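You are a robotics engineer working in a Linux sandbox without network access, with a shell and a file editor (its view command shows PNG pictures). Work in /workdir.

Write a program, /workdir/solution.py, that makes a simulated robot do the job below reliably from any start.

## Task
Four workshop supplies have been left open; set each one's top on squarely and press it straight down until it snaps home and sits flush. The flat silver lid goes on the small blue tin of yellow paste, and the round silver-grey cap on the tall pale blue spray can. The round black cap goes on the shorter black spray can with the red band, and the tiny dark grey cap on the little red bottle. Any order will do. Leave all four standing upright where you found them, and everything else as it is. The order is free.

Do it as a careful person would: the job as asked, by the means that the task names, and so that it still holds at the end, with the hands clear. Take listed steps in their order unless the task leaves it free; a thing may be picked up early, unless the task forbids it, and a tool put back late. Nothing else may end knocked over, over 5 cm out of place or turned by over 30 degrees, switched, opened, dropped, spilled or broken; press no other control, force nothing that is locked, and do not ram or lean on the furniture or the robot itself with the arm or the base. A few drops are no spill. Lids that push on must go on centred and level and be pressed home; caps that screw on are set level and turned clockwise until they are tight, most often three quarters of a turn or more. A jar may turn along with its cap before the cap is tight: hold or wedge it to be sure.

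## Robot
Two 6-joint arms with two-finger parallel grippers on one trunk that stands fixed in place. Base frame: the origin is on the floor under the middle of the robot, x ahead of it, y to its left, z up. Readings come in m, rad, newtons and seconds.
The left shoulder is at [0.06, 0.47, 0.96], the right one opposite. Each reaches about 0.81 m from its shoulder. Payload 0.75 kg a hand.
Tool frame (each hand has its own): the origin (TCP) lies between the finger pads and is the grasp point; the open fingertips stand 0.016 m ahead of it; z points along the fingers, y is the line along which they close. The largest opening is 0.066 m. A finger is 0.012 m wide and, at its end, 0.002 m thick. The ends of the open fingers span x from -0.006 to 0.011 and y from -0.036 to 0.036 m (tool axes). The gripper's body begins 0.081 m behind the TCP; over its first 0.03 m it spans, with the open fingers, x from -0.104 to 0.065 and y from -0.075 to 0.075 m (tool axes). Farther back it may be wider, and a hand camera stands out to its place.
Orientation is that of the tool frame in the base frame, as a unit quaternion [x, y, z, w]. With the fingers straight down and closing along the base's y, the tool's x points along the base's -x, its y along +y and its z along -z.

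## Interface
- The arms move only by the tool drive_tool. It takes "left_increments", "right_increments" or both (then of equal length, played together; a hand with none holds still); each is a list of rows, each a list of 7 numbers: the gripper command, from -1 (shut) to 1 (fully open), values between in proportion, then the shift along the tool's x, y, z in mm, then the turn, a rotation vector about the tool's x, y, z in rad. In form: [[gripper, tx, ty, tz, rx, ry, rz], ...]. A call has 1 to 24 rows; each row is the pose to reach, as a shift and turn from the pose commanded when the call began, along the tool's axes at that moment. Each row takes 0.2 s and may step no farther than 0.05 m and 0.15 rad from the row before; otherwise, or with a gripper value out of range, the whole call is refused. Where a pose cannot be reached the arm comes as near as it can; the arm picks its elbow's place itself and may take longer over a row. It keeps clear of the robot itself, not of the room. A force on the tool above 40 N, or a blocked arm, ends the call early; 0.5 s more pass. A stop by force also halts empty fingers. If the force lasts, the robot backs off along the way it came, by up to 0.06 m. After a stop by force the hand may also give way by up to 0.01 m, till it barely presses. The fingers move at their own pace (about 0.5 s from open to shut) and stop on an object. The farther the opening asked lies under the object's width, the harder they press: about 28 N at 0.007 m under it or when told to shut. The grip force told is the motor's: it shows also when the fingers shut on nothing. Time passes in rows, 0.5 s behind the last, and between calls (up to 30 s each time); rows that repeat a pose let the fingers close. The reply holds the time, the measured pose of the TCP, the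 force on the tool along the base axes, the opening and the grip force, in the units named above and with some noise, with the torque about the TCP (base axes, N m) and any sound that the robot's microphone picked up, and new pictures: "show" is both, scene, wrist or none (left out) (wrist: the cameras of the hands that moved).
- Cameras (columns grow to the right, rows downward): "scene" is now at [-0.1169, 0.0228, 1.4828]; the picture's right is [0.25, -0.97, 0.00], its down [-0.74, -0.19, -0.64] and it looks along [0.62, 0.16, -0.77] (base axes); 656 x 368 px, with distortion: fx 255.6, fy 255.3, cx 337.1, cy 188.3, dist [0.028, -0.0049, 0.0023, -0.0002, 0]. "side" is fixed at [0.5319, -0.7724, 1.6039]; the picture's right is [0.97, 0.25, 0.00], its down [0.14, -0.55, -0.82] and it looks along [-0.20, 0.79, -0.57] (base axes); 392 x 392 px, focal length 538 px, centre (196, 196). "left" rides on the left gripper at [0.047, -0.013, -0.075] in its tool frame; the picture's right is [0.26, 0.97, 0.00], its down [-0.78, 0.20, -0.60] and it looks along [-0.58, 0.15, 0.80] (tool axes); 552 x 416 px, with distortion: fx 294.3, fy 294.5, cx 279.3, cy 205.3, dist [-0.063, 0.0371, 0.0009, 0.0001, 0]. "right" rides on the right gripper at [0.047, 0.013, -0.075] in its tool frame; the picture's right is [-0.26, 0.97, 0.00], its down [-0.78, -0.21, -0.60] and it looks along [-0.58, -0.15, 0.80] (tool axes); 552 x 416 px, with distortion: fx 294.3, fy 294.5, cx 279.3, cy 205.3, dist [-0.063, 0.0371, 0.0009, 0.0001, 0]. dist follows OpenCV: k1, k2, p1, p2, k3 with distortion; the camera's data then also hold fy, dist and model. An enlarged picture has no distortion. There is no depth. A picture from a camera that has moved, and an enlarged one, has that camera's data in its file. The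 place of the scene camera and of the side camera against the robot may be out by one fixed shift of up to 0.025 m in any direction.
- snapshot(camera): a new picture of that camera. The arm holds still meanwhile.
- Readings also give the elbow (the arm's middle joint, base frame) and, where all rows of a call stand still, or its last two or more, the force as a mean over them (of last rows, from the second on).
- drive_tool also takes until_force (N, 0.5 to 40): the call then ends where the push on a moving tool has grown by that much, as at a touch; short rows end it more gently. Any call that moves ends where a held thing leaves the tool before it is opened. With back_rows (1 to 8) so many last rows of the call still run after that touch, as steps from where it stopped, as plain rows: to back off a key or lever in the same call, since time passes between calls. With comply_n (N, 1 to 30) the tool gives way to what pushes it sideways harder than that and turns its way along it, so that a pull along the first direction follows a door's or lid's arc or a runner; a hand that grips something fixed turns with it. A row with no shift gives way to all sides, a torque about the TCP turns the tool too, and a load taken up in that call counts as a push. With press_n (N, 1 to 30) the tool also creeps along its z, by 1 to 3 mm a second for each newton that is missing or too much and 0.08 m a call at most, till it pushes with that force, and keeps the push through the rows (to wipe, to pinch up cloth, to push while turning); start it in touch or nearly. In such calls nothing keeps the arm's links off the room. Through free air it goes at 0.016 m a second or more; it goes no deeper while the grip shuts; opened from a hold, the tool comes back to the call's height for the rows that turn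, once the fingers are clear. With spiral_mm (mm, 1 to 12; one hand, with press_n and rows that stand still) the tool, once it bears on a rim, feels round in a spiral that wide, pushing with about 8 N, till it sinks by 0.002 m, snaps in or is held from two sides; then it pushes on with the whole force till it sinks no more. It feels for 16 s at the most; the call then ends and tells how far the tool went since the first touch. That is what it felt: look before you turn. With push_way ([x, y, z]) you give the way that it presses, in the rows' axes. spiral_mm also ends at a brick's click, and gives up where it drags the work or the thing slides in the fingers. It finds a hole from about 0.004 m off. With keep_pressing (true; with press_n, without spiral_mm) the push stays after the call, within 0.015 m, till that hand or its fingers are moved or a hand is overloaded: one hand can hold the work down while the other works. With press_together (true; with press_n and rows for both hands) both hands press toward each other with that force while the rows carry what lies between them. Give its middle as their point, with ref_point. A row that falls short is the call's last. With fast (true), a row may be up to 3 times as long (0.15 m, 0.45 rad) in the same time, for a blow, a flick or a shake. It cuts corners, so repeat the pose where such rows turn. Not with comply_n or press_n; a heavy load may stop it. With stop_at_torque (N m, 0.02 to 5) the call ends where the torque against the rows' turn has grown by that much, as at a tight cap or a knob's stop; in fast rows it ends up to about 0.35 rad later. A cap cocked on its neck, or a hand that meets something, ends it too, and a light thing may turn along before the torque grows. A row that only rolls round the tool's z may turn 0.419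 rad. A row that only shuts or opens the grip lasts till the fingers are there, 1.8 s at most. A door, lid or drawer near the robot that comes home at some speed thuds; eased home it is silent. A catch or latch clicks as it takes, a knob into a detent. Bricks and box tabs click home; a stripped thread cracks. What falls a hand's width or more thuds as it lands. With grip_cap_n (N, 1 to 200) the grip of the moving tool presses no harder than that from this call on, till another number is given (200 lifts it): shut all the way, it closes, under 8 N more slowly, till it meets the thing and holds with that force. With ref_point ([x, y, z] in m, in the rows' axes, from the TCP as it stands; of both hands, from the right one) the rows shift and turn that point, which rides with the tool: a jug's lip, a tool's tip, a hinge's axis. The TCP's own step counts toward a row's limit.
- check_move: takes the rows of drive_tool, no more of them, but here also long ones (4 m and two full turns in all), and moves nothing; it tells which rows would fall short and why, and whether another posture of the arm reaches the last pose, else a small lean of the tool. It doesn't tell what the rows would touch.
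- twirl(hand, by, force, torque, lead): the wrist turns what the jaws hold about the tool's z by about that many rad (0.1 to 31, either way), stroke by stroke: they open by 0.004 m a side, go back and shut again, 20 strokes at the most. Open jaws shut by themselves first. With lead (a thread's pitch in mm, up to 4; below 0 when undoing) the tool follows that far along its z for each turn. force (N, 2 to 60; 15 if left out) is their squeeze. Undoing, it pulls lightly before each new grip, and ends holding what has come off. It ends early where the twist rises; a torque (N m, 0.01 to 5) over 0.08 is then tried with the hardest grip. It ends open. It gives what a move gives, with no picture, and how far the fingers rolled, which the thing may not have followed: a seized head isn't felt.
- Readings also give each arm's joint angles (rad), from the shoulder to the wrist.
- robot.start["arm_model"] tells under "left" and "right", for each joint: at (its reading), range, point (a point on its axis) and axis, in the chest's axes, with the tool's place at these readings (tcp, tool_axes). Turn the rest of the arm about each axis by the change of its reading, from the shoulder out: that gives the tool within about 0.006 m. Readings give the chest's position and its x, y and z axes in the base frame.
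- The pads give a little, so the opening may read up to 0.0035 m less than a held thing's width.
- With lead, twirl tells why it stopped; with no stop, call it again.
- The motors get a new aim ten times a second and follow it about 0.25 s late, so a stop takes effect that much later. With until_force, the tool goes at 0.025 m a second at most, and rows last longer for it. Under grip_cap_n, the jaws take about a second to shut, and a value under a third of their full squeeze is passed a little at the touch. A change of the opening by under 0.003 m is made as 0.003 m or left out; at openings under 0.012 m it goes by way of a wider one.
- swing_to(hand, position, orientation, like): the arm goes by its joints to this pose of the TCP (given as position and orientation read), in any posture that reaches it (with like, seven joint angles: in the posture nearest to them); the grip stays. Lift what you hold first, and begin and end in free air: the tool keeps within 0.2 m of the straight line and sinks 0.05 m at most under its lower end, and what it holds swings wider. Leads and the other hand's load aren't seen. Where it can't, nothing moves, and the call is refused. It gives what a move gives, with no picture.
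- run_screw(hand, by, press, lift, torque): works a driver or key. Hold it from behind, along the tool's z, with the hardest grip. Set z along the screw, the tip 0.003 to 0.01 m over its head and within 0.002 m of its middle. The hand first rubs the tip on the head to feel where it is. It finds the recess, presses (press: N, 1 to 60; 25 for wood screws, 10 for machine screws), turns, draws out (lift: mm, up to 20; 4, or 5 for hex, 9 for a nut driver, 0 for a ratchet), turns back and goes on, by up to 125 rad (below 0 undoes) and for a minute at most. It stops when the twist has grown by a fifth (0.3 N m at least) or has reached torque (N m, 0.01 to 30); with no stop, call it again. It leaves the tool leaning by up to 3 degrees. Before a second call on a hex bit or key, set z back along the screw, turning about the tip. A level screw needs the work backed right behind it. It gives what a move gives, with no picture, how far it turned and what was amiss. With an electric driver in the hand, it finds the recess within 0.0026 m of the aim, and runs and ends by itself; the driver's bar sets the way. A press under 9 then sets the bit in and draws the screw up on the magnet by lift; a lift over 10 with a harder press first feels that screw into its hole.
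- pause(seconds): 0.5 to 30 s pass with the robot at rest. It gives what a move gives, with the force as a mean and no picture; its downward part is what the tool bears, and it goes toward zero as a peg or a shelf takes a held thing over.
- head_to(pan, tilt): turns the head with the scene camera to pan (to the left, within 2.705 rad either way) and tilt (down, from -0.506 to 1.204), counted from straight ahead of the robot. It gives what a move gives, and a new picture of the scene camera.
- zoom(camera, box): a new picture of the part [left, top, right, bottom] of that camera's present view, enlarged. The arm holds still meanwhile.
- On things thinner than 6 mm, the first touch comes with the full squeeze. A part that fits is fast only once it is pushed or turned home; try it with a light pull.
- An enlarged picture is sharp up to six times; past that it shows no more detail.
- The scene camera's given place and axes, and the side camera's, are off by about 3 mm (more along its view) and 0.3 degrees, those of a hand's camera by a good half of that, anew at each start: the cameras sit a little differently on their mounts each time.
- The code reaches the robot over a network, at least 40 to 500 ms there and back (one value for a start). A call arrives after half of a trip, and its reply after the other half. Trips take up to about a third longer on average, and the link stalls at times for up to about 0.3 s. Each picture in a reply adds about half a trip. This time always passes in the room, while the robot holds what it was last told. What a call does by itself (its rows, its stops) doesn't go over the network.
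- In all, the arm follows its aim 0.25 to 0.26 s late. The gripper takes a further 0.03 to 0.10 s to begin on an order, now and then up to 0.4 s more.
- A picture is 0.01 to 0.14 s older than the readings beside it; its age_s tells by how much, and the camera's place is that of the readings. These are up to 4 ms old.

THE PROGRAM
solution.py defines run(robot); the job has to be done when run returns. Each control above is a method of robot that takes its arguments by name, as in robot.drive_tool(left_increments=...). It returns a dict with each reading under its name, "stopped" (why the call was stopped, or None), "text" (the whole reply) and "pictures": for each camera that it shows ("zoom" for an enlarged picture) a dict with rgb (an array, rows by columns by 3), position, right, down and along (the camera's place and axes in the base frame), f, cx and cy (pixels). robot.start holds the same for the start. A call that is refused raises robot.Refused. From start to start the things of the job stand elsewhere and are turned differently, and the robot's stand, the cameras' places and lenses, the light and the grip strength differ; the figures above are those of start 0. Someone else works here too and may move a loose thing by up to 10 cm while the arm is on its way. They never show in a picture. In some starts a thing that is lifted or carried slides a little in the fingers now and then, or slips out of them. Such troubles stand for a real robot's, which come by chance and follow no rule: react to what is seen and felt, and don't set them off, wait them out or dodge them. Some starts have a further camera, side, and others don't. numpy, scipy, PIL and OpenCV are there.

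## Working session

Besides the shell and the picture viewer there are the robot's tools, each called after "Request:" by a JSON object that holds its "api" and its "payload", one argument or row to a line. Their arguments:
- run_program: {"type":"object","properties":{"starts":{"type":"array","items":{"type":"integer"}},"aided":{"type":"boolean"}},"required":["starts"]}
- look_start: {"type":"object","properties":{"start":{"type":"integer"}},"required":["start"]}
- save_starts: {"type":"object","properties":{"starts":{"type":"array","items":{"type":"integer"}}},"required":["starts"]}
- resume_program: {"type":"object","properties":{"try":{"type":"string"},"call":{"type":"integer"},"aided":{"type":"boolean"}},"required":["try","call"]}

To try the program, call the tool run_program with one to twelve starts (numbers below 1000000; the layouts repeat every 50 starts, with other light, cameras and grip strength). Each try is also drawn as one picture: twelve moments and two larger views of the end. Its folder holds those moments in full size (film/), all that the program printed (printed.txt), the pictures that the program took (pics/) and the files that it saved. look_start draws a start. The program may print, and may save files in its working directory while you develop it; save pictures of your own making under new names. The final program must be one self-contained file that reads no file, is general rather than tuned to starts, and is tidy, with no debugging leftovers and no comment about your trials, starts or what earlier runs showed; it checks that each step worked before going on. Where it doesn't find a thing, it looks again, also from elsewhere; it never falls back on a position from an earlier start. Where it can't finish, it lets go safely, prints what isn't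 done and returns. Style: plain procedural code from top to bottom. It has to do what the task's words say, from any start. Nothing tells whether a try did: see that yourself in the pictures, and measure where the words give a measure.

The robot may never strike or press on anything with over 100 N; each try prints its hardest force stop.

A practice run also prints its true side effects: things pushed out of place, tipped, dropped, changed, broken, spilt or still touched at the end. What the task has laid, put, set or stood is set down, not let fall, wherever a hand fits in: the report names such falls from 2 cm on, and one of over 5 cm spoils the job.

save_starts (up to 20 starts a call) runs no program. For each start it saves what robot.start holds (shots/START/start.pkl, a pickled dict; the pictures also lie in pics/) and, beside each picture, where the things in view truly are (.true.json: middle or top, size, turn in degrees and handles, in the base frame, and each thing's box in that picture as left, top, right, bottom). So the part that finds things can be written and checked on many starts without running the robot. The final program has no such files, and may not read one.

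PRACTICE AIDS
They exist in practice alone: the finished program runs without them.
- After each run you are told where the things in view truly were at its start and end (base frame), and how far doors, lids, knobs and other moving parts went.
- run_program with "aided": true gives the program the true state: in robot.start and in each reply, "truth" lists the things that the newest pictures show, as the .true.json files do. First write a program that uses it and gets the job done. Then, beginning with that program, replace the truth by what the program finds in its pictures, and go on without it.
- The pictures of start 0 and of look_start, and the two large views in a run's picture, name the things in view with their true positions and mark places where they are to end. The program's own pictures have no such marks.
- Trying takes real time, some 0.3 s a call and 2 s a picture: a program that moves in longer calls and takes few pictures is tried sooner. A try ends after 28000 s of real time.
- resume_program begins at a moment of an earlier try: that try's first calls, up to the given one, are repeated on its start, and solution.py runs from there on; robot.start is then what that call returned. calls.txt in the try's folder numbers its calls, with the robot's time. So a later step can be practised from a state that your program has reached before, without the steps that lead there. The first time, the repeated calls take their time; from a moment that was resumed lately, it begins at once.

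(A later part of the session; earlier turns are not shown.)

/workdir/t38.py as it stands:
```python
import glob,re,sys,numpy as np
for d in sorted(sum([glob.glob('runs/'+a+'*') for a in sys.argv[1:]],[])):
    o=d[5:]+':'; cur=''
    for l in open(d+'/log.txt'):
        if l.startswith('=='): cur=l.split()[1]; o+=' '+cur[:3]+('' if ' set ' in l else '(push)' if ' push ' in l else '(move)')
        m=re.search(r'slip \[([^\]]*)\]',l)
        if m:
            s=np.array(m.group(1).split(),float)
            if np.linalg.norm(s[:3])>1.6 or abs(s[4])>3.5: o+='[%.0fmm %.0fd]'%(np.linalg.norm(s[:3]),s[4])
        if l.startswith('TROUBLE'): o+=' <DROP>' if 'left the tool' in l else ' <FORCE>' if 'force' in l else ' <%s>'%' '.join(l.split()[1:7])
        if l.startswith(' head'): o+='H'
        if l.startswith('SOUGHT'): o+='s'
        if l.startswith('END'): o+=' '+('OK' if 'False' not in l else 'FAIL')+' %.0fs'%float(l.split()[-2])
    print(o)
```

```bash
cd /workdir && python t38.py 030; cat runs/030_start174/log.txt | cut -c1-220 | head -200
```

```text
030_start155: lid(move) lid tin[2mm 0d]H bla silH OK 680s
030_start157: lid tin bla[3mm 3d][4mm 8d] silH OK 600s
030_start159: lid <FORCE> tin bla sil OK 598s
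030_start163: lid tin bla silH OK 688s
030_start164: lid tin bla[2mm 3d] silH OK 624s
030_start167: lid tin bla silH OK 609s
030_start168: lid[2mm -0d] tin bla silH OK 678s
030_start170: lid tin bla silH OK 641s
030_start172: lid lid(push) tin bla silH OK 679s
030_start174: lid <DROP> lid <DROP> tin blaH silH FAIL 612s
030_start175: lid tin bla silH OK 684s
030_start178: lid tin bla sil[5mm 3d] OK 535s
  calibrated 5
  calibrated 5
FOUND 1 bluan:0.64 | blaan:0.61 | tinin:0.98 | botle:0.83 | silap:0.80 | blaap:0.86 | lidid:0.92 | tinap:0.84 |
== lid set r  0 p 18 r  0 h  90 c 0.0 t 68
 route 0.86 n9 legs3
 look 2 1 0.96 [-0.2  0.3  0.5 -0.  -0.  -0.1] [ 505.7 -111.2  900.4] lid:[ 509 -110  902] t0 y-90.0
 look 3 1 0.95 [-0.   0.1  0.1  0.  -0.   0.1] [ 505.6 -111.1  900.4] lid:[ 509 -110  902] t0 y-90.0
 look 4 1 0.96 [ 0.2 -0.1 -0.1 -0.   0.  -0.2] [ 505.7 -111.1  900.3] lid:[ 509 -110  902] t0 y-90.0
 off [ 0.7 -0.4  0.7 -0.4  0.3 -0.1] F [-16.7 -11.9  -4.1]
 held 5 1 0.95 0.95 slip [-0.8 -0.2 -0.8 -0.  -0.2  0.2] base REL [ -0.1 111.7   1.3   0.1  -0.2  74.6] sw [0. 0.] gap 40.7 lid:[ 510 -110  904] t1 y-90.0 tin:[ 511 -221  908] t0 y15.0
 held 6 1 0.96 0.96 slip [ 0.1  0.  -0.3 -0.2  0.2  0.1] base REL [  0.4 111.8  29.5   0.   -0.2  75.1] sw [0. 0.] gap 40.7 lid:[ 511 -109  932] t0 y-90.0 tin:[ 511 -221  908] t0 y15.0
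 setting c0.0 h15 r0
   EVENT 118.00 None stopped in row 4 (right hand): the held thing left the tool; the commanded pose is now the measured one
TROUBLE the right arm was stopped: stopped in row 4 (right hand): the held thing left the tool; the commanded pose is now the measured one 118.00 [0.0659, 0.0]
FOUND 7 lidid:0.90 :0.90 ^:0.00 | bluan:0.65 :0.65 | blaan:0.61 :0.61 | tinin:0.98 :0.98 | botle:0.83 :0.83 | silap:0.81 :0.81 | blaap:0.85 :0.85 | tinap:0.84 :0.84 |
== lid set r  0 p 27 r  0 h  85 c 0.2 t 133
 route 0.88 n31 legs3
 look 8 1 0.95 [ 0.2  0.7  0.2 -0.1 -0.   0. ] [ 507.8 -117.1  900.3] lid:[ 511 -116  902] t0 y-95.0
 look 9 1 0.94 [-0.1  0.2 -0.  -0.   0.  -0.1] [ 507.6 -116.9  900.3] lid:[ 511 -116  902] t0 y-95.0
 look 10 1 0.95 [-0.  -0.1 -0.2 -0.   0.   0. ] [ 507.6 -117.   900.1] lid:[ 511 -116  902] t0 y-95.0
 off [-0.7  0.4  0.1  0.1 -0.6 -0.4] F [ 9.3  5.8 -3.4]
 held 11 1 0.93 0.93 slip [-0.6 -0.2 -0.6  0.  -0.  -0. ] base REL [  0.1 105.6   0.7  -0.1  -0.   69.9] sw [0. 0.] gap 40.7 lid:[ 511 -116  903] t0 y-95.0 tin:[ 511 -221  908] t0 y15.0
 held 12 1 0.93 0.93 slip [ 0.1  0.  -0.2 -0.   0.1  0. ] base REL [ -0.6 104.4  15.8   0.2   0.4  70. ] sw [0. 0.] gap 40.7 lid:[ 510 -117  918] t1 y-95.0 tin:[ 511 -221  908] t0 y15.0
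 setting c0.0 h15 r0
   EVENT 191.50 None stopped in row 11 (right hand): the held thing left the tool; the commanded pose is now the measured one
TROUBLE the right arm was stopped: stopped in row 11 (right hand): the held thing left the tool; the commanded pose is now the measured one 191.50 [0.0659, 0.0]
FOUND 13 lidid:0.94 :0.05 ^:0.05 | bluan:0.64 :0.64 | blaan:0.61 :0.61 | tinin:0.98 :0.98 | botle:0.83 :0.83 | silap:0.81 :0.81 | blaap:0.86 :0.86 | tinap:0.84 :0.84 |
== tiny cap set l  0 p 42 r  0 h-120 c 0.5 t 204
 route 0.78 n14 legs3
 look 14 1 0.89 [-0.1  0.1  0.  -0.   0.   0. ] [507.5 240.1 900.1] tiny cap:[509 240 907] t0 y-90.0
 look 15 1 0.91 [ 0.1 -0.2  0.1  0.   0.  -0. ] [507.6 239.9 900.1] tiny cap:[509 240 907] t0 y-90.0
 look 16 1 0.92 [-0.   0.1 -0.1 -0.   0.  -0. ] [507.5 239.9 900. ] tiny cap:[509 240 907] t0 y-90.0
 off [-0.1  0.  -0.1  0.4  0.4  0. ] F [-10.5   2.    1.5]
 held 17 1 0.86 0.86 slip [ 0.1 -0.1 -0.   0.6 -0.  -0.6] base REL [-202.8  -77.1    0.1    0.8   -0.4    0. ] sw [-0.  0.] gap 15.3 tiny cap:[509 240 907] t1 y-89.0 bottle:[710 318 925] t0 y-68.0
 held 18 1 0.94 0.94 slip [ 0.1 -0.1 -0.1  0.1  0.1 -0.2] base REL [-202.3  -76.9   23.5    0.9   -0.4    0. ] sw [-0.  0.] gap 15.3 tiny cap:[509 240 930] t1 y-89.0 bottle:[710 318 925] t0 y-68.0
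 setting c0.0 h349 r0
 route 1.12 n93 legs4
 held 19 1 0.87 0.87 slip [ 0.  -0.1 -0.   0.1 -0.1 -0.1] base 0.83 [-0.9 -0.1 -0.2 -0.  -0.   0.8] REL [ 2.  -0.3 70.5 -0.2  0.6  0. ] sw [-0.  0.] gap 15.3 tiny cap:[712 318 977] t0 y20.0 bottle:[710 318 925] t0 y-68.0
 held 20 1 0.84 0.84 slip [-0.   0.   0.  -0.1  0.   0.1] base 0.85 [ 0.1 -0.1 -0.1  0.   0.  -0. ] REL [-0.7  0.1 65.8 -0.4  0.1  0. ] sw [-0.  0.] gap 15.3 tiny cap:[709 318 972] t0 y20.0 bottle:[710 318 925] t0 y-68.0
 held 21 1 0.83 0.83 slip [ 0.   0.1  0.  -0.1  0.1  0.1] base 0.87 [ 0.1  0.1  0.  -0.   0.   0.4] REL [-0.4 -0.5 53.1 -0.7 -0.4  0. ] sw [-0.  0.] gap 15.3 tiny cap:[710 317 960] t1 y21.0 bottle:[710 318 925] t0 y-68.0
 held 22 1 0.76 0.76 slip [-0.  -0.   0.1  0.   0.1 -0.1] base 0.86 [ 0.3 -0.   0.1  0.1 -0.   1. ] REL [ 0.2  0.1 45.8  0.7  0.5  0. ] sw [-0.  0.] gap 14.7 tiny cap:[711 318 953] t1 y21.0 bottle:[710 318 925] t0 y-68.0
   step [ 0.1 -0.3 46.7  0.2 -0.6  0. ] F [-13.6   3.5  -1.3] lead [-6.2  1.6 -4.  17.9  3.  -7. ] gap 14.7
   step [ 0.3  0.3 45.8  0.3 -0.8  0. ] F [-21.    5.9  -2.7] lead [-5.9  1.2 -1.5 16.   0.3 -4.5] gap 14.7
   step [ 0.4  0.2 45.7  0.3 -0.8  0. ] F [-11.5   2.2   0.9] lead [-5.8  2.7 -0.8 15.9  0.2 -4.3] gap 14.7
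   step [-1.1  0.7 42.   0.9 -1.   0. ] F [-24.6   7.1  -3.9] lead [-4.8  1.1 -2.6 11.9 -3.6  0.8] gap 14.7
   step [ 0.8 -0.6 41.7  0.2 -0.7  0. ] F [10.6 -2.9  9.3] lead [ -6.7   1.2   8.3  23.5  -3.8 -14.2] gap 14.7
   step [ 1.  -0.2 41.5  0.  -0.8  0. ] F [17.3 -4.1  9.7] lead [-4.2  1.5  9.6 12.8 -1.2 -9. ] gap 14.7
   step [ 1.2 -0.3 41.4 -0.1 -0.9  0. ] F [17.9 -3.7 10.8] lead [ -4.3   1.6  11.7  13.1   1.9 -11.1] gap 14.7
   step [ 0.6 -0.1 41.3  0.  -0.8  0. ] F [ 8.1 -1.2  6.8] lead [ -5.2   3.5   8.6  17.3  17.  -14.1] gap 14.7
   EVENT 305.70 snap None
   step [-0.5 -0.1 40.5  0.5 -0.8  0. ] F [-6.7  2.2  3.6] lead [ -4.7   3.2  12.8  18.3   9.4 -12.3] gap 14.7
 end 23 True tiny cap:[710 318 947] t0 y22.0 bottle:[710 318 925] t0 y-69.0
FOUND 24 lidid:0.94 :0.94 ^:0.05 | tinap:0.57 ^:0.81 ^:0.81 | bluan:0.64 :0.64 | blaan:0.61 :0.61 | tinin:0.98 :0.98 | silap:0.81 :0.81 | blaap:0.86 :0.86 |
== black cap set l  0 p 51 r  0 h  30 c 0.3 t 321
 route 0.78 n18 legs2
 look 25 1 0.86 [-0.2  0.   0.1  0.   0.   0. ] [506.2 129.  900.1] black cap:[509 130 919] t0 y-90.0
 look 26 1 0.78 [ 0.2 -0.1 -0.1 -0.  -0.  -0. ] [506.4 128.9 900. ] black cap:[509 130 919] t0 y-90.0
 look 27 1 0.84 [ 0.3  0.  -0.1  0.   0.   0. ] [506.6 128.9 899.9] black cap:[509 130 919] t0 y-90.0
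 off [-0.2 -0.   1.   0.3 -0.4  1. ] F [-2.   2.9  2.1]
 held 28 1 0.89 0.89 slip [ 0.3 -0.2 -0.7  0.1  0.1  0.2] base REL [-79.4  41.9   0.1   0.2  -0.1   0. ] sw [-2.7 -0.7] gap 44.2 black cap:[509 130 919] t0 y-90.0 black can:[587  88 972] t0 y-14.0
 held 29 1 0.93 0.93 slip [ 0.3 -0.  -0.1  0.1  0.   0.1] base REL [-79.9  42.2  25.2  -0.1   0.1   0. ] sw [-3.  -0.1] gap 44.2 black cap:[509 131 944] t0 y-90.0 black can:[587  88 972] t0 y-14.0
 setting c0.0 h325 r0
 route 2.22 n167 legs3
 held 30 0 0.83 0.86 slip [ 0.1 -0.1 -0.   0.1  0.1  0. ] base 0.59 [-1.3  0.4  0.5 -0.  -0.  -0. ] REL [ -0.1  -0.8 178.7  -0.1  -0.1   0. ] sw [-3.  -0.1] gap 44.2 black cap:[ 588   87 1098] t0 y-154.0 black can:[587  
 head | [585.4  86.6 900. ]
 held 31 0 0.79 0.79 slip [ 0.   0.2 -0.  -0.  -0.   0.1] base 0.84 [-1.6  0.8  0.9  0.  -0.   0. ] REL [  1.9  -0.4 169.2  -0.5  -0.    0. ] sw [-1.5 -0.1] gap 44.9 black cap:[ 589   87 1089] t0 y-154.0 black can:[587  
 held 32 0 0.82 0.82 slip [-0.   0.   0.   0.1 -0.   0.1] base 0.78 [ 0.3 -0.2 -0.1 -0.  -0.   0. ] REL [ -0.2   0.5 156.5  -0.2  -0.3   0. ] sw [-1.5 -0.1] gap 44.9 black cap:[ 587   88 1076] t0 y-155.0 black can:[587  
 held 33 0 0.81 0.81 slip [ 0.2 -0.1 -0.4  0.1  0.   0.1] base 0.83 [ 0.3 -0.2  0.1 -0.  -0.   0. ] REL [  0.5   0.9 146.5  -0.   -0.8   0. ] sw [-2.1 -0.5] gap 44.5 black cap:[ 588   88 1066] t1 y-154.0 black can:[587  
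   step [ -0.2  -0.1 145.7   0.2  -0.4   0. ] F [-3.3  3.2  1.1] lead [ -5.2   8.5 -13.   -0.    4.5   0.2] gap 44.5
   step [ -0.2  -0.2 145.7   0.3  -0.4   0. ] F [-2.   2.1  4. ] lead [ -6.4   9.5 -10.4   9.4   2.1  -6.1] gap 44.5
   step [  0.4  -0.3 143.4   0.2  -0.6   0. ] F [-13.7   9.9  -3.3] lead [ -5.5   8.6 -12.3   6.1   5.7  -2. ] gap 44.5
   step [ -0.9   0.2 141.9   0.7  -0.7   0. ] F [-19.3  13.2  -8.2] lead [ -5.6   9.3 -12.6  10.3   4.   -3.2] gap 44.5
   step [ -0.7   0.3 142.    0.7  -0.8   0. ] F [-11.7   9.   -4.4] lead [ -5.3  10.7 -10.6  13.    2.   -1.8] gap 44.5
   step [  0.7   0.8 140.9   0.6  -1.2   0. ] F [-17.9  14.5  -6.4] lead [-5.7  7.6 -4.5 11.3 -1.  -2.1] gap 44.5
   step [ -0.8   0.7 142.4  -0.5  -0.6   0. ] F [ 19.5 -16.3   6. ] lead [ -5.6 -30.4   7.   14.5 -13.2 -10.4] gap 44.5
   step [  0.8  -0.  141.3  -1.    0.2   0. ] F [ 20.3 -15.4   6. ] lead [ -6.  -27.1  -2.   11.7  -0.3 -10.9] gap 44.5
   step [  0.4   0.4 140.9  -1.1   0.2   0. ] F [ 20.1 -15.1   6. ] lead [ -6.6 -23.8  -6.7  10.2   5.6  -9.9] gap 44.5
   step [ -0.3  -0.3 141.   -0.9   0.4   0. ] F [11.9 -7.9  1.3] lead [ -5.8 -23.6  -0.6   3.2  -4.   -5.5] gap 44.5
   step [  0.5  -0.8 140.7  -0.3   0.4   0. ] F [-18.5  11.7  -4. ] lead [ -7.8  20.8 -13.4  13.5  11.1 -10.4] gap 44.5
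   step [  0.5  -0.4 140.7  -0.1   0.2   0. ] F [-17.9  13.5  -2.4] lead [ -8.4  19.2  -6.8  15.4   7.3 -13.9] gap 44.5
   step [  0.5  -0.4 140.6  -0.1   0.2   0. ] F [-2.7  1.9  6.4] lead [ -8.4  20.3  -7.1  15.3  12.5 -13.9] gap 44.5
   step [  0.4  -0.2 140.5   0.    0.2   0. ] F [-13.5   9.5  -0.1] lead [ -8.8  21.3  -6.5  17.1  15.1 -15.3] gap 44.5
   step [ -0.    0.5 140.5   0.3  -0.    0. ] F [-13.3   9.   -0.6] lead [ -9.   22.   -2.   16.9   9.1 -14.7] gap 44.5
   step [  0.2   0.4 140.6   0.1  -0.1   0. ] F [-8.4  6.9  4.7] lead [ -8.7  24.6  -3.5  12.2  12.1 -12. ] gap 44.5
   step [  0.4   0.2 140.5   0.   -0.1   0. ] F [ 6.3 -4.4 14.1] lead [ -9.2  26.4  -4.   12.2  14.5 -14. ] gap 44.5
   step [  0.2   0.4 140.4   0.1  -0.2   0. ] F [-11.4   9.    2.5] lead [ -8.7  27.7  -2.6  10.3  13.5 -12.8] gap 44.5
   step [  0.1   0.4 140.4   0.1  -0.2   0. ] F [-3.   2.9  8.1] lead [ -8.6  30.2  -3.2  10.1  13.7 -12.6] gap 44.5
   step [  0.2   0.3 140.4   0.1  -0.2   0. ] F [ 6.9 -6.2 14.2] lead [ -8.6  31.8  -2.2  10.1  13.4 -12.6] gap 44.5
   step [  0.5  -0.  140.4  -0.   -0.1   0. ] F [ 6.4 -4.9 15.5] lead [ -9.1  34.1  -4.2  12.3  18.4 -14.4] gap 44.5
   step [ -0.1   0.3 140.3   0.2  -0.4   0. ] F [-13.7  11.5   2.5] lead [ -7.7  33.9   1.5   7.6  11.5 -10.3] gap 44.5
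   step [  0.    0.3 140.2   0.2  -0.4   0. ] F [-6.7  6.6  8.6] lead [ -7.8  35.7   1.8   7.7  11.7 -10.4] gap 44.5
   EVENT 448.20 snap None
   step [  0.2   0.3 139.3   0.2  -0.4   0. ] F [-13.3  10.8   4.6] lead [ -8.   37.2  -0.2   7.8  14.3 -10.6] gap 44.5
 end 34 True black cap:[ 587   88 1058] t0 y-154.0 black can:[587  88 972] t0 y-14.0
FOUND 35 blaap:0.28 ^:0.75 ^:0.75 | lidid:0.94 :0.94 ^:0.23 | tinap:0.56 ^:0.81 ^:0.81 | bluan:0.64 :0.64 | tinin:0.98 :0.98 | silap:0.80 :0.80 |
== silver cap set r  0 p 63 r  0 h  -0 c 4.4 t 466
 route 0.99 n4 legs2
 look 36 1 0.76 [ 0.1 -0.1  0.  -0.  -0.   0. ] [506.5   8.8 899.8] silver ca:[509  10 919] t0 y-90.0
 look 37 1 0.80 [-0.4  0.4  0.5 -0.   0.1 -0. ] [506.1   9.2 900.2] silver ca:[509  10 919] t0 y-90.0
 look 38 1 0.75 [ 0.2 -0.5 -0.2  0.  -0.1 -0. ] [506.4   8.7 900. ] silver ca:[509  10 919] t0 y-90.0
 off [ 0.   1.   1.  -0.6  0.  -0.5] F [-1.2  3.2  5. ]
 held 39 0 0.89 0.89 slip [ 0.3  0.3 -0.2 -0.1  0.1 -0.1] base REL [-100.5   14.9    0.     0.1    0.1    0. ] sw [-4.5  0.1] gap 47.3 silver ca:[509  10 919] t0 y-90.0 blue can:[607  -4 988] t0 y-88.0
 held 40 1 0.79 0.82 slip [-0.2  0.   0.2 -0.  -0.  -0.1] base REL [-100.9   15.3   22.7    0.1   -0.4    0. ] sw [-4.6 -0.1] gap 47.3 silver ca:[508  10 941] t0 y-90.0 blue can:[607  -4 988] t0 y-88.0
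 setting c1.5 h40 r0
 route 3.10 n60 legs3
 held 41 0 0.84 0.84 slip [ 0.1 -0.  -0.  -0.  -0.  -0.1] base 0.59 [-1.6 -0.5 -0.1 -0.  -0.  -0. ] REL [  2.3   0.7 208.4  -0.4  -0.    0. ] sw [-4.5 -0.1] gap 47.3 silver ca:[ 609   -3 1127] t0 y-50.0 blue can:[607  -4
 head | [606.6  -5.7 899.8]
 held 42 0 0.86 0.86 slip [ 0.1  0.  -0.2 -0.1  0.1 -0.1] base 0.77 [-1.6 -0.4  0.1 -0.  -0.1 -0. ] REL [  1.5  -0.1 202.7  -0.1   0.2   0. ] sw [-0.8 -0.4] gap 49.1 silver ca:[ 608   -4 1121] t0 y-50.0 blue can:[607  -4
 held 43 0 0.85 0.85 slip [ 0.1  0.1 -0.1 -0.2  0.1  0. ] base 0.77 [ 0.4  0.4 -0.2 -0.  -0.  -0. ] REL [ -1.1  -0.5 190.5   0.4  -0.1   0. ] sw [-0.8 -0.5] gap 49.1 silver ca:[ 607   -4 1109] t0 y-50.0 blue can:[607  -4
 held 44 0 0.85 0.85 slip [ 0.2  0.  -0.6 -0.1 -0.1 -0.2] base 0.39 [-0.1 -0.1 -0.3  0.  -0.   0. ] REL [  0.3  -0.4 179.3  -0.9  -0.4   0. ] sw [-1.8 -1.3] gap 48.4 silver ca:[ 608   -3 1098] t1 y-51.0 blue can:[607  -4
   step [ -0.3  -0.9 177.7   0.1   0.4   0. ] F [23.8 22.3  7.2] lead [ -0.8 -40.3  14.6   2.1 -13.9   5.8] gap 48.4
   step [  0.6  -0.5 175.4  -0.1   0.3   0. ] F [25.  22.5  7.3] lead [ -0.2 -40.4  12.    2.8 -11.9   7.6] gap 48.4
   step [  0.7  -0.5 175.7  -0.3   0.3   0. ] F [21.2 18.5  5.6] lead [ -0.3 -39.1  12.1   4.   -7.7   7.5] gap 48.4
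   step [  0.6  -0.3 174.5  -0.3   0.2   0. ] F [24.3 21.2  8.1] lead [ -1.1 -38.5   9.8   8.2  -2.8   1.7] gap 48.4
   step [ -0.4  -0.6 174.3  -0.    0.4   0. ] F [ 6.6  6.3 -3.7] lead [ -1.3 -36.4  11.8   4.3  -8.1   5.4] gap 48.4
   step [ -0.5  -0.5 174.3  -0.2   0.2   0. ] F [23.9 21.9  7.8] lead [ -1.  -32.4   8.7   4.1  -8.    5.5] gap 48.4
   step [ -0.3  -0.8 174.5  -0.4   0.2   0. ] F [13.9 12.5  4.7] lead [ -1.4 -31.7  16.    5.  -20.9   2.2] gap 48.4
   step [  1.7   0.2 174.8  -1.2  -0.3   0. ] F [18.2 16.1  4.8] lead [ -1.7 -30.3  11.8  16.   -6.6  -6.8] gap 48.4
   step [ -0.1   0.1 174.2  -0.5  -0.6   0. ] F [ 5.9  5.2 -0.8] lead [ -0.9 -26.9   8.1  12.9   2.   -5. ] gap 48.4
   step [ -0.4  -0.2 174.2  -0.4  -0.5   0. ] F [ 5.1  5.4 -1.2] lead [ -0.7 -26.4  11.9  11.4  -1.8  -4.5] gap 48.4
   step [  0.5   0.1 173.9  -0.   -0.3   0. ] F [-18.2 -16.8  -2.6] lead [-0.1 20.9  3.8  8.3 -0.4 -2.2] gap 48.4
   step [  0.6   0.2 173.9  -0.   -0.3   0. ] F [-4.4 -4.5  6.8] lead [-0.1 21.2  5.2  8.3  2.8 -2.1] gap 48.4
   step [  0.6   0.3 173.8  -0.   -0.3   0. ] F [-6.7 -6.5  4.3] lead [-0.3 21.8  5.4  8.5  7.9 -2.4] gap 48.4
   step [  0.7   0.3 173.8  -0.1  -0.3   0. ] F [ 6.5  5.8 14. ] lead [ 0.4 21.8  5.   4.8 16.9  3.2] gap 48.4
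   step [  0.1  -0.2 173.7   0.2  -0.1   0. ] F [2.4 2.1 9.9] lead [-0.  21.7  8.4  6.4 15.6  1. ] gap 48.4
   step [ -0.3  -0.5 173.6   0.4   0.1   0. ] F [-14.4 -12.7   0.7] lead [-0.4 22.9 12.8  7.5  7.2 -0.1] gap 48.4
   step [ -0.2  -0.7 173.5   0.3   0.2   0. ] F [-2.5 -2.5  8.4] lead [-0.8 24.6 13.4 10.9  6.2 -2.2] gap 48.4
   step [ -0.2  -0.5 173.5   0.4   0.2   0. ] F [-10.1  -9.5   5.6] lead [ 0.1 26.5 13.6  4.5  6.7  4.2] gap 48.4
   step [ -0.1  -0.5 173.5   0.4   0.2   0. ] F [-2.7 -2.4 10.3] lead [ 0.2 28.2 14.3  4.3  6.4  4.5] gap 48.4
   step [ -0.   -0.3 173.5   0.5   0.2   0. ] F [-16.3 -14.6   1.8] lead [-0.3 26.8 21.7  5.7  0.1  0.8] gap 48.4
   step [  0.6   0.1 173.5   0.3   0.1   0. ] F [ 4.8  4.4 15.3] lead [-0.5 28.4 19.8  8.5  6.5 -0.6] gap 48.4
   step [  0.5   0.1 173.3   0.3   0.1   0. ] F [-0.5 -1.1 10.5] lead [-0.6 29.  18.1  8.9 15.2 -1. ] gap 48.4
   EVENT 592.70 snap None
   step [  0.1  -0.1 172.3   0.5   0.2   0. ] F [-8.  -6.3  8.3] lead [-0.4 28.4 18.3  6.5 18.9 -0.2] gap 48.4
 end 45 True silver ca:[ 608   -4 1091] t0 y-51.0 blue can:[608  -4 988] t0 y-88.0
FOUND 46 silap:0.20 ^:0.78 ^:0.78 | blaap:0.16 ^:0.75 ^:0.75 | lidid:0.94 :0.94 ^:0.23 | tinap:0.56 ^:0.81 ^:0.81 | tinin:0.98 :0.98 |
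END [False, True, True, True] 611.60 112.33
```

```bash
cd /workdir && wc -l src/*.py && cat src/p8_main.py
```

```text
  206 src/p1_geom.py
  195 src/p2_calib.py
  137 src/p3_shapes.py
  181 src/p4_find.py
  169 src/p5_motion.py
  242 src/p6_plan.py
  296 src/p7_hand.py
  186 src/p8_main.py
 1612 total


# ---------------------------------------------------------------- the job

MOST_TRIES = 12  # steps spent on each top


def find(job, picture, thing):
    """Look for a thing where it was and all over the bench; True if it shows.

    A top that has been carried may also lie on its base, and the lid may lean on whatever it fell beside."""
    def around(frame, reach):
        return frame[:2, 3] - reach, frame[:2, 3] + reach

    def try_out(low, high, level, favour, *tilts):
        frame, score = search(job, picture, thing, np.maximum(low, (bench_front(job) - 5 * MM, -1)), high, level, *tilts)
        unmoved = score and thing.frame is not None and norm(frame[:3, 3] - thing.frame[:3, 3]) < 4 * MM
        job.found.append('%s%s:%.2f' % (thing.name[:3] + thing.name[-2:] if favour == level == 0 else '', '^' * bool(level > 0) + '/' * len(tilts), score))  #dev
        if score > thing.least_score * (0.7 if unmoved else 1):
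            finds.append((score + favour, frame, level))

    finds = []
    try_out(*WORK_AREA, 0.0, 0.0)
    if thing.frame is not None:
        try_out(*around(thing.frame, 5 * MM), thing.level, 0.03 + 0.1 * bool(thing.level))
    if thing.carried:
        try_out(*around(thing.base.frame, (110 if thing.done else 33) * MM), thing.seat, 0.1)
    for prop in job.things.values() if thing.carried and thing.prints and not thing.done else ():
        if (prop is not thing and prop.frame is not None and not prop.level and norm(prop.frame[:2, 3] - thing.frame[:2, 3]) < 0.15
                and all(score < 0.88 + 0.1 * bool(level) for score, _, level in finds)):
            try_out(*around(prop.frame, prop.bulk[0, 0] + 30 * MM), 0.0, -0.03, LEANINGS)
    if finds:
        _, thing.frame, thing.level = max(finds, key=lambda found: found[0])
    if finds and thing.carried:
        thing.done &= thing.level > 0
        if thing.done:
            thing.base.frame = standing(*thing.frame[:2, 3], yaw_of(thing.frame if thing.yaws > 1 else thing.base.frame))
    job.found.append('|' if finds else '!|')  #dev
    return bool(finds)


def find_things(job):
    """Bring the places of all things up to date; for what the head does not see, the hands look from all sides."""
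    picture, held = take_survey(job), [arm.held for arm in job.arms.values() if arm.held]
    job.found = []  #dev
    for thing in sorted(job.things.values(), key=lambda thing: not thing.carried):
        covered = any(top.base is thing and top.level for top in job.tops)
        leant_on = any(top.base is thing and top.carried and top.seen and leans(top.frame) for top in job.tops)
        thing.seen = covered or any(thing is top for top in held) or find(job, picture, thing) or leant_on
    log('FOUND', draw(job, picture, [t for t in job.things.values() if t.frame is not None]), *job.found)  #dev
    sought = [thing for top in job.tops if not top.done for thing in (top, top.base) if not thing.seen and thing.searches < 2]
    for arm in job.arms.values():
        for q in viewpoints(arm) if arm.ready and not held else ():
            if not all(thing.seen for thing in sought):
                go(job, arm, q)
                picture = hand_picture(job, arm)
                picture = stitched([enlarged(job, picture, corner, 1.9) for corner in itertools.product((0, 1e4), repeat=2)])
                job.found = []  #dev
                for thing in sought:
                    thing.seen = thing.seen or find(job, picture, thing)
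                log('SOUGHT', draw(job, picture, [t for t in job.things.values() if t.frame is not None]), *job.found)  #dev
        park(job, arm)
    for thing in sought:
        thing.searches += not (thing.seen or held)


def park(job, arm):
    if not arm.held and np.abs(arm.q - parked(arm)).max() > 0.1:
        go(job, arm, parked(arm))
    return True


def finish_carrying(job, arm, setting):
    """Set the held top on its base if that is wanted and can be done, else put it down."""
    top = arm.held
    if setting and (top.base.seen or top.base.doubted is None) and np.isfinite(plan_setting(job, arm, top, inv(top.in_hand))[0]):
        put_on(job, arm, top)
    else:
        put_down(job, arm, top)


def work_on(job):
    """Take the next step of the job; False if there is none left that can be taken."""
    for arm in job.arms.values():
        if arm.held:
            arm.held.tries += 1
            if arm.held.tries < MOST_TRIES:
                look_at_held(job, arm, arm.held)
                finish_carrying(job, arm, arm.held.failures < 3)
            else:
                leave(job, arm)
            return True
    best = None
    for top in job.tops:
        if top.seen and top.base.seen and not top.done and top.tries < MOST_TRIES and (best is None or best[1].cost > 15):
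            plan = plan_step(job, top)
            if plan.cost < (best[1].cost if best else np.inf):
                best = top, plan
    if best is None:
        return False
    job.top, plan = best
    log('==', job.top.name, 'push' if plan.pushing else 'set' if plan.setting else 'move', plan.text, 't %.0f' % job.reply["time_s"])  #dev
    job.top.tries += 1
    if plan.pushing:
        push_home(job, job.top, plan)
    else:
        pick_up(job, job.top, plan)
        finish_carrying(job, plan.arm, plan.setting)
    return True


def recover(job, arm):
    """After a trouble: open the hand unless it carries its top, and rise clear."""
    top = arm.held
    if top and (top.done or not holds(arm)):
        top.level = top.seat * top.done
        top.frame = standing(*(true_tool(job, arm) @ top.in_hand)[:2, 3], yaw_of(top.frame), top.level)
        let_go(job, arm, top)
    elif top:
        rise(job, arm, np.clip(BENCH + top.base.height + top.hover - (true_tool(job, arm) @ top.in_hand)[2, 3], 5 * MM, 35 * MM))
    elif true_tool(job, arm)[2, 3] < BENCH + 0.23:
        rise(job, arm, 35 * MM)


def leave(job, arm):
    """Put down what the hand still holds, on what is below it if there is no better place, and park."""
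    if arm.held:
        attempt(job, put_down, arm, arm.held)
    if arm.held:
        top = arm.held
        frame = true_tool(job, arm) @ top.in_hand
        over_base = norm(frame[:2, 3] - top.base.frame[:2, 3]) < top.base.bulk[0, 0] + top.bulk[0, 0]
        lower_to(job, arm, top, standing(*(top.base.frame if over_base else frame)[:2, 3], yaw_of(frame), over_base * (top.seat + 3 * MM)))
    park(job, arm)


def attempt(job, step, *arguments):
    """Take a step; if it goes wrong, say so, free the hands and return None."""
    try:
        return step(job, *arguments)
    except (Trouble, job.robot.Refused) as trouble:
        print("Trouble:", trouble)
        log('TROUBLE', trouble, job.reply["time_s"], [a.gap for a in job.arms.values()])  #dev
    if job.top:
        job.top.failures += 1
    for arm in job.arms.values():
        try:
            recover(job, arm)
        except (Trouble, job.robot.Refused) as trouble:
            print("Trouble:", trouble)
    return None


def prepare(job):
    """Park the arms, survey the bench and calibrate the cameras and the arms against it."""
    for arm in job.arms.values():
        travel(job, arm, [parked(arm)])
    job.survey = take_survey(job)
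    mark_bare_bench(job, job.survey)
    for arm in job.arms.values():
        calibrate_arm(job, arm)
    return any(arm.ready for arm in job.arms.values())


def run(robot):
    things = describe_things()
    job = SimpleNamespace(robot=robot, arms={hand: describe_arm(robot.start, hand) for hand in HANDS}, things=things,
                          tops=[things[name] for name in ("lid", "tiny cap", "black cap", "silver cap")], top=None,
                          errors=np.zeros(48), spread=np.diag(np.square(SCENE_SPREAD + 2 * ARM_SPREAD)),
                          random=np.random.default_rng(0))
    note(job, robot.start)
    for arm in job.arms.values():
        arm.aim = arm.q
        seat_camera(job, tagged(robot.start["pictures"][arm.name], arm))
    if attempt(job, prepare) or attempt(job, prepare):
        for _ in range(len(job.tops) * (MOST_TRIES + 1)):
            attempt(job, find_things)
            if attempt(job, work_on) is False:
                break
            for arm in job.arms.values():
                any(attempt(job, park, arm) for _ in range(4))
        for arm in job.arms.values():
            attempt(job, leave, arm)
    for top in job.tops:
        print("The %s is %s the %s." % (top.name, "fast on" if top.done else "NOT fast on", top.base.name))
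    log('END', [top.done for top in job.tops], job.reply["time_s"], time.process_time())  #dev
```

```bash
cd /workdir && cat src/p7_hand.py
```

```text
# ---------------------------------------------------------------- close work

PAD_GIVE = 0.4 * MM
OVERRUN = 3.5 * MM  # how far below its seat a top is pushed at most
CARRYING_GRIP = 8  # N; a harder grip squashes the thin caps
HELD_SPREAD = np.array([2 * MM, 1 * MM, 2 * MM, 1.5 * DEG, 4 * DEG, 1.5 * DEG])
SWELL_SPREAD = np.array([0.008, 0.015])
CLEAR_VIEW = 0.55  # share of a can's edges that must agree for its place to count as seen
CLOSE_SPREAD = np.array([5 * MM, 5 * MM, 1 * MM, 0.3 * DEG, 0.3 * DEG, 5 * DEG])
ROUGH = np.array([1.2 * MM] * 3 + [1 * DEG] * 3)
CENTRING = np.array([0.5 * MM, 0.5 * MM, 1.2 * MM] + [0.6 * DEG] * 3)
LOWERING = np.array([1.2 * MM, 1.2 * MM, 0.4 * MM] + [1.2 * DEG] * 3)
PRESSING = np.array([0.5 * MM, 0.5 * MM, 0.4 * MM] + [0.7 * DEG] * 3)


def corners(thing):
    return placed(thing.frame, np.vstack([part.points for part in parts_at(thing, thing.frame)]))


def close_up(job, picture, points):
    """The part of a hand's picture that shows the points, enlarged where that pays."""
    pixels = np.clip(project(picture, true_camera(job, picture), points), 0, picture["rgb"].shape[1::-1])
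    low, high = pixels.min(0), pixels.max(0)
    factor = min(np.min(picture["rgb"].shape[1::-1] / (high - low + 30)), 3)
    return enlarged(job, picture, (low + high) / 2, factor) if factor > 1.3 else picture


def locate(job, picture, thing, reach=0.0, least=0.4, loose=False):
    """Refine the place of a standing thing, which may be off by reach; returns the share of edges that agree.

    Where the hand's own height is unsure, the thing's is left loose."""
    frame = thing.frame if leans(thing.frame) or loose else standing(*thing.frame[:2, 3], yaw_of(thing.frame), thing.level)
    if reach:
        shifts = grid(max(reach, loose * 4 * MM), 1 * MM, (1, 1, loose))
        scores = scan(job, picture, thing, frame, shifts, blockers_of(job, picture, thing))
        frame = shifted(frame, shifts[np.argmax(scores - 3 * norm(shifts, axis=1))])
    frame, support = fit_standing(job, picture, thing, frame, CLOSE_SPREAD * (1, 1, 3 if loose else 1, 1, 1, 1))
    job.dbg = '%.2f' % support, mmdeg(difference(frame, thing.frame))  #dev
    if support > least:
        thing.frame = frame
    return support


def fit_held(job, picture, top, in_hand):
    """How the top sits in the fingers, starting from a guess: (share of edges that agree, frame in the hand, swell)."""
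    tool = picture_tool(picture, job.errors)
    swell = np.array([min((picture["gap"] + PAD_GIVE) / top.width - 1, 0) * top.soft, 0])

    def moved(change):
        return tool @ nudged(np.eye(4), change[:6]) @ in_hand @ swelling(top, swell + change[6:])

    change, support = fit(job, picture, top, moved, np.r_[HELD_SPREAD, SWELL_SPREAD * (top.soft or 0.01)], (12, 8, 5, 3, 2, 1.5, 1.5))
    return support, nudged(np.eye(4), change[:6]) @ in_hand, swell + change[6:]


def slid_guesses(job, picture, top):
    """The likeliest frames in the hand for a top that may have slid or swung between the fingers."""
    tool, shifts, guesses = picture_tool(picture, job.errors), grid(14 * MM, 1 * MM, (1, 0, 1)), []
    for swing in np.arange(-30, 31, 10) * DEG:
        in_hand = shifted(pose(turn((0, swing, 0)), (0, 0, 0)) @ shifted(top.in_hand, -TIP.mean(0)), TIP.mean(0))
        frame = tool @ in_hand @ swelling(top, top.swell)
        scores = scan(job, picture, top, frame, shifts @ tool[:3, :3].T, blockers_of(job, picture, top))
        guesses.append((scores.max(), shifted(in_hand, shifts[scores.argmax()])))
    return [in_hand for _, in_hand in sorted(guesses, key=lambda guess: -guess[0])[:3]]


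def holds(arm):
    return arm.held is not None and 0.75 * arm.held.width < arm.gap < arm.held.width + 4 * MM


def look_at_top(job, arm, top, reach=0.0):
    picture = hand_picture(job, arm)
    if reach:
        locate(job, picture, top, reach)
    close = close_up(job, picture, corners(top))
    support = locate(job, close, top)
    log(' look', draw(job, close, [top]), int(picture['calibrated']), *job.dbg, top.frame[:3, 3] / MM, tru(job, top.name))  #dev
    if support < 0.5:
        top.disproved.append(top.frame[:3, 3])
        raise Trouble("the %s is not where it was" % top.name)


def look_at_held(job, arm, top, reach=0.0):
    """Measure how the top sits in the fingers and, given a reach, where its base stands; returns how well the base shows."""
    picture = hand_picture(job, arm)
    if not holds(arm):
        log(' lost', draw(job, picture, []), arm.gap / MM, tru(job, top.name))  #dev
        raise Trouble("the %s is not in the fingers" % top.name)
    top.frame = true_tool(job, arm) @ top.in_hand
    points = corners(top)
    if reach:
        below = corners(top.base)
        points = np.vstack([points, below[below[:, 2] > BENCH + top.seat - 45 * MM]])
    close = close_up(job, picture, points)
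    support, in_hand, swell = fit_held(job, close, top, top.in_hand)
    s0 = support  #dev
    if support < 0.9 * top.support:
        others = [fit_held(job, close, top, guess) for guess in slid_guesses(job, picture, top)]
        support, in_hand, swell = max([(support + 0.03, in_hand, swell)] + others, key=lambda found: found[0])
    slip = mmdeg(difference(in_hand, top.in_hand)); job.dbg = ()  #dev
    if support < 0.45:
        log(' unseen', draw(job, picture, [top]), s0, support, arm.gap / MM, tru(job, top.name))  #dev
        raise Trouble("the %s cannot be made out in the fingers" % top.name)
    top.support, top.in_hand, top.swell, top.frame = support, in_hand, swell, true_tool(job, arm) @ in_hand
    seen = locate(job, close, top.base, reach, CLEAR_VIEW if top.soft else 0.4, top.soft and not picture["calibrated"]) if reach else 0.0
    log(' held', draw(job, close, [top, top.base] if reach else [top]), int(picture['calibrated']), s0, support, 'slip', slip, 'base', *job.dbg, 'REL', relative(top), 'sw', top.swell * 100, 'gap %.1f' % (arm.gap / MM), tru(job, top.name, top.base.name))  #dev
    return seen


def go(job, arm, goal):
    """Travel to a posture by a clear route, slowly at both of its ends."""
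    vias = route(job, arm, goal)
    for k, via in enumerate(vias):
        if np.abs(via - arm.q).max() > 0.005:
            travel(job, arm, [via], 0.015 if k in (0, len(vias) - 1) else 0.025)


def slide(job, arm, tool, pace=0.008):
    """Move the tool along a straight line to a frame."""
    here = true_tool(job, arm)
    change = difference(tool, here)
    shares = np.linspace(0, 1, int(norm(change[:3]) / 0.015) + 2)[1:]
    travel(job, arm, [joints_for(job, arm, nudged(here, change * share)) for share in shares], pace)


def rise(job, arm, height):
    slide(job, arm, shifted(true_tool(job, arm), UP * height))


def lowest_tip(tool, gap):
    return min(placed(tool, TIP + (0, side * gap / 2, 0))[:, 2].min() for side in (-1, 1))


def ease(job, arm):
    """Take the push off whatever the hand bears on."""
    aims = spaced(arm, arm.aim, arm.q + trail(arm, arm.q, arm.way), 0.02)
    play(job, arm, aims + aims[-1:])


def let_go(job, arm, top):
    arm.held, top.swell = None, np.zeros(2)
    set_fingers(job, arm, opening_for(top))
    rise(job, arm, top.height + 8 * MM)


def pick_up(job, top, plan):
    arm = plan.arm

    def over(height):
        return raised(top.frame, height, plan.turned) @ plan.grip

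    arm.opening = opening_for(top)
    go(job, arm, joints_for(job, arm, over(top.height + 15 * MM)))
    log(' route', job.dbg)  #dev
    look_at_top(job, arm, top, 12 * MM)
    for height in (top.height - top.tip_height + 7 * MM, 4.5 * MM):
        slide(job, arm, over(height), 0.006)
        settle(job, arm, over(height), CENTRING)
        look_at_top(job, arm, top)
    settle(job, arm, over(2 * MM), CENTRING, 3)
    settle(job, arm, over(0), LOWERING, 3)
    log(' off', mmdeg(difference(true_tool(job, arm), over(0))), 'F', arm.force)  #dev
    set_fingers(job, arm, 0, CARRYING_GRIP if top.height > 6 * MM else 200)
    top.in_hand = inv(true_tool(job, arm)) @ raised(top.frame, 0, plan.turned)
    top.in_hand[1, 3] = inv(plan.grip)[1, 3]
    arm.held, top.support, top.carried, top.pushed, top.disproved = top, 0.75, True, False, []
    look_at_held(job, arm, top)
    rise(job, arm, top.base.height + top.hover - top.level if top.level else 22 * MM)
    top.level = 0.0
    look_at_held(job, arm, top)


def lower_to(job, arm, top, spot):
    """Bring a held top straight down to a frame and leave it there."""
    tool = spot @ bench_grip(top)
    for height in (8 * MM, 1 * MM):
        slide(job, arm, shifted(tool, UP * (height + max(BENCH + 1 * MM - lowest_tip(tool, arm.gap), 0))), 0.005)
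    top.frame, top.level = spot, spot[2, 3] - BENCH
    let_go(job, arm, top)


def put_down(job, arm, top):
    spot = free_spot(job, arm, top)
    if spot is None:
        raise Trouble("there is no room to set the %s down" % top.name)
    go(job, arm, joints_for(job, arm, shifted(spot, UP * 20 * MM) @ bench_grip(top)))
    log(' route', job.dbg, 'spot', spot[:3, 3] / MM, yaw_of(spot) / DEG)  #dev
    look_at_held(job, arm, top)
    lower_to(job, arm, top, spot)


def height_in(job, arm, over):
    """The height for which over(height) is where the tool stands."""
    return true_tool(job, arm)[2, 3] - over(0)[2, 3]


def press(job, arm, top, over):
    """Push straight down in small steps, keeping the top centred and level, until it snaps home or will not."""
    for _ in range(30):
        height = height_in(job, arm, over)
        log('   step', relative(top, true_tool(job, arm) @ top.in_hand), 'F', arm.force, 'lead', (arm.aim - arm.q) / MM, 'gap %.1f' % (arm.gap / MM))  #dev
        if (top.done or height < top.seat - OVERRUN or arm.force[2] > 30
                or lowest_tip(true_tool(job, arm), arm.gap) < BENCH + top.shoulder + 0.5 * MM):
            break
        travel(job, arm, [arm.q + correction(job, arm, over(height - 1.5 * MM), PRESSING)], 0.003)
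    ease(job, arm)


def check_base(job, arm, top):
    """Make sure that the base still stands under the held top, by the hand's camera or else by the head's.

    A base that neither shows is trusted where it has been found afresh at the same place, or is low and wholly hidden."""
    base = top.base
    expected, support = base.frame[:3, 3], look_at_held(job, arm, top, 4 * MM)
    if support < 0.65 and (support or base.height > 20 * MM):
        seen = find(job, take_survey(job), base)
        log(' head', job.found[-1], base.frame[:3, 3] / MM)  #dev
        if norm(base.frame[:3, 3] - expected) > 8 * MM:
            raise Trouble("the %s has been moved" % base.name)
        if not seen and (base.doubted is None or norm(base.doubted - expected) > 8 * MM):
            base.doubted = expected
            raise Trouble("the %s does not show" % base.name)


def heed_lean(job, arm, top):
    """A cap that tips in the fingers has met its can off centre: the hand lies farther toward the lean than was thought."""
    lean, place = top.frame[:2, 2], arm.errors[15:17]
    if norm(lean) > 3 * DEG:
        job.errors[place] += 2.5 * MM * unit(lean)
        job.spread[place, place] += (2.5 * MM) ** 2
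        log(' heeded', lean / DEG)  #dev


def put_on(job, arm, top):
    base = top.base
    _, turned, roll = plan_setting(job, arm, top, inv(top.in_hand))
    log(' setting c%.1f h%.0f r%.0f' % (_, (turned + yaw_of(base.frame)) / DEG, roll / DEG))  #dev

    def over(height):
        return upright(base.frame, height, turned) @ hinged(roll, -np.sign(roll) * top.width / 2) @ inv(top.in_hand)

    def come_to(height):
        settle(job, arm, over(height_in(job, arm, over) - 1 * MM), ROUGH, 2)
        slide(job, arm, over(height), 0.005)
        settle(job, arm, over(height), CENTRING)

    go(job, arm, joints_for(job, arm, over(base.height + top.hover + 6 * MM)))
    log(' route', job.dbg)  #dev
    check_base(job, arm, top)
    for height in np.arange(base.height + top.hover, top.seat + 10 * MM, -12 * MM):
        come_to(height)
        look_at_held(job, arm, top, 2 * MM)
    if roll:
        come_to(top.seat + 2.5 * MM)
        log(' lay', relative(top, true_tool(job, arm) @ top.in_hand))  #dev
    for _ in range(0 if roll else 2):
        if not top.done:
            come_to(top.seat + 7 * MM)
            set_fingers(job, arm, 0)
            if look_at_held(job, arm, top, 2 * MM) < CLEAR_VIEW and top.soft:
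                heed_lean(job, arm, top)
            if joints_for(job, arm, over(top.seat))[4] < 0.2:
                raise Trouble("the %s has turned too far in the fingers" % top.name)
            settle(job, arm, over(top.seat + 6 * MM), CENTRING)
            press(job, arm, top, over)
    if not top.done and top.soft:
        look_at_held(job, arm, top)
        if leans(top.frame) or not top.seat - 1.5 * MM < top.frame[2, 3] - base.frame[2, 3] < top.seat + 3.5 * MM:
            raise Trouble("the %s does not go onto the %s" % (top.name, base.name))
    top.level, top.frame = top.seat, upright(base.frame, top.seat)
    let_go(job, arm, top)
    log(' end', draw(job, hand_picture(job, arm), [top, base]), top.done, tru(job, top.name, base.name))  #dev


def push_home(job, top, plan):
    """Press a top that lies loose on its base with the shut fingertips, if it lies centred."""
    arm, turned = plan.arm, yaw_of(top.frame) + plan.turned - yaw_of(top.base.frame)

    def over(height):
        return upright(top.base.frame, height, turned) @ plan.grip

    arm.opening, top.pushed = opening_for(top), True
    go(job, arm, joints_for(job, arm, over(top.seat + 25 * MM)))
    look_at_top(job, arm, top, 8 * MM)
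    log(' lies', relative(top))  #dev
    if norm(top.frame[:2, 3] - top.base.frame[:2, 3]) > 3 * MM and np.isfinite(plan_step(job, top).cost):
        raise Trouble("the %s lies off centre" % top.name)
    top.in_hand = inv(plan.grip)  #dev
    set_fingers(job, arm, 0)
    slide(job, arm, over(top.seat + 7 * MM), 0.005)
    settle(job, arm, over(top.seat + 7 * MM), CENTRING)
    press(job, arm, top, over)
    rise(job, arm, 25 * MM)
    log(' pushed', draw(job, hand_picture(job, arm), [top, top.base]), top.done, tru(job, top.name, top.base.name))  #dev
```

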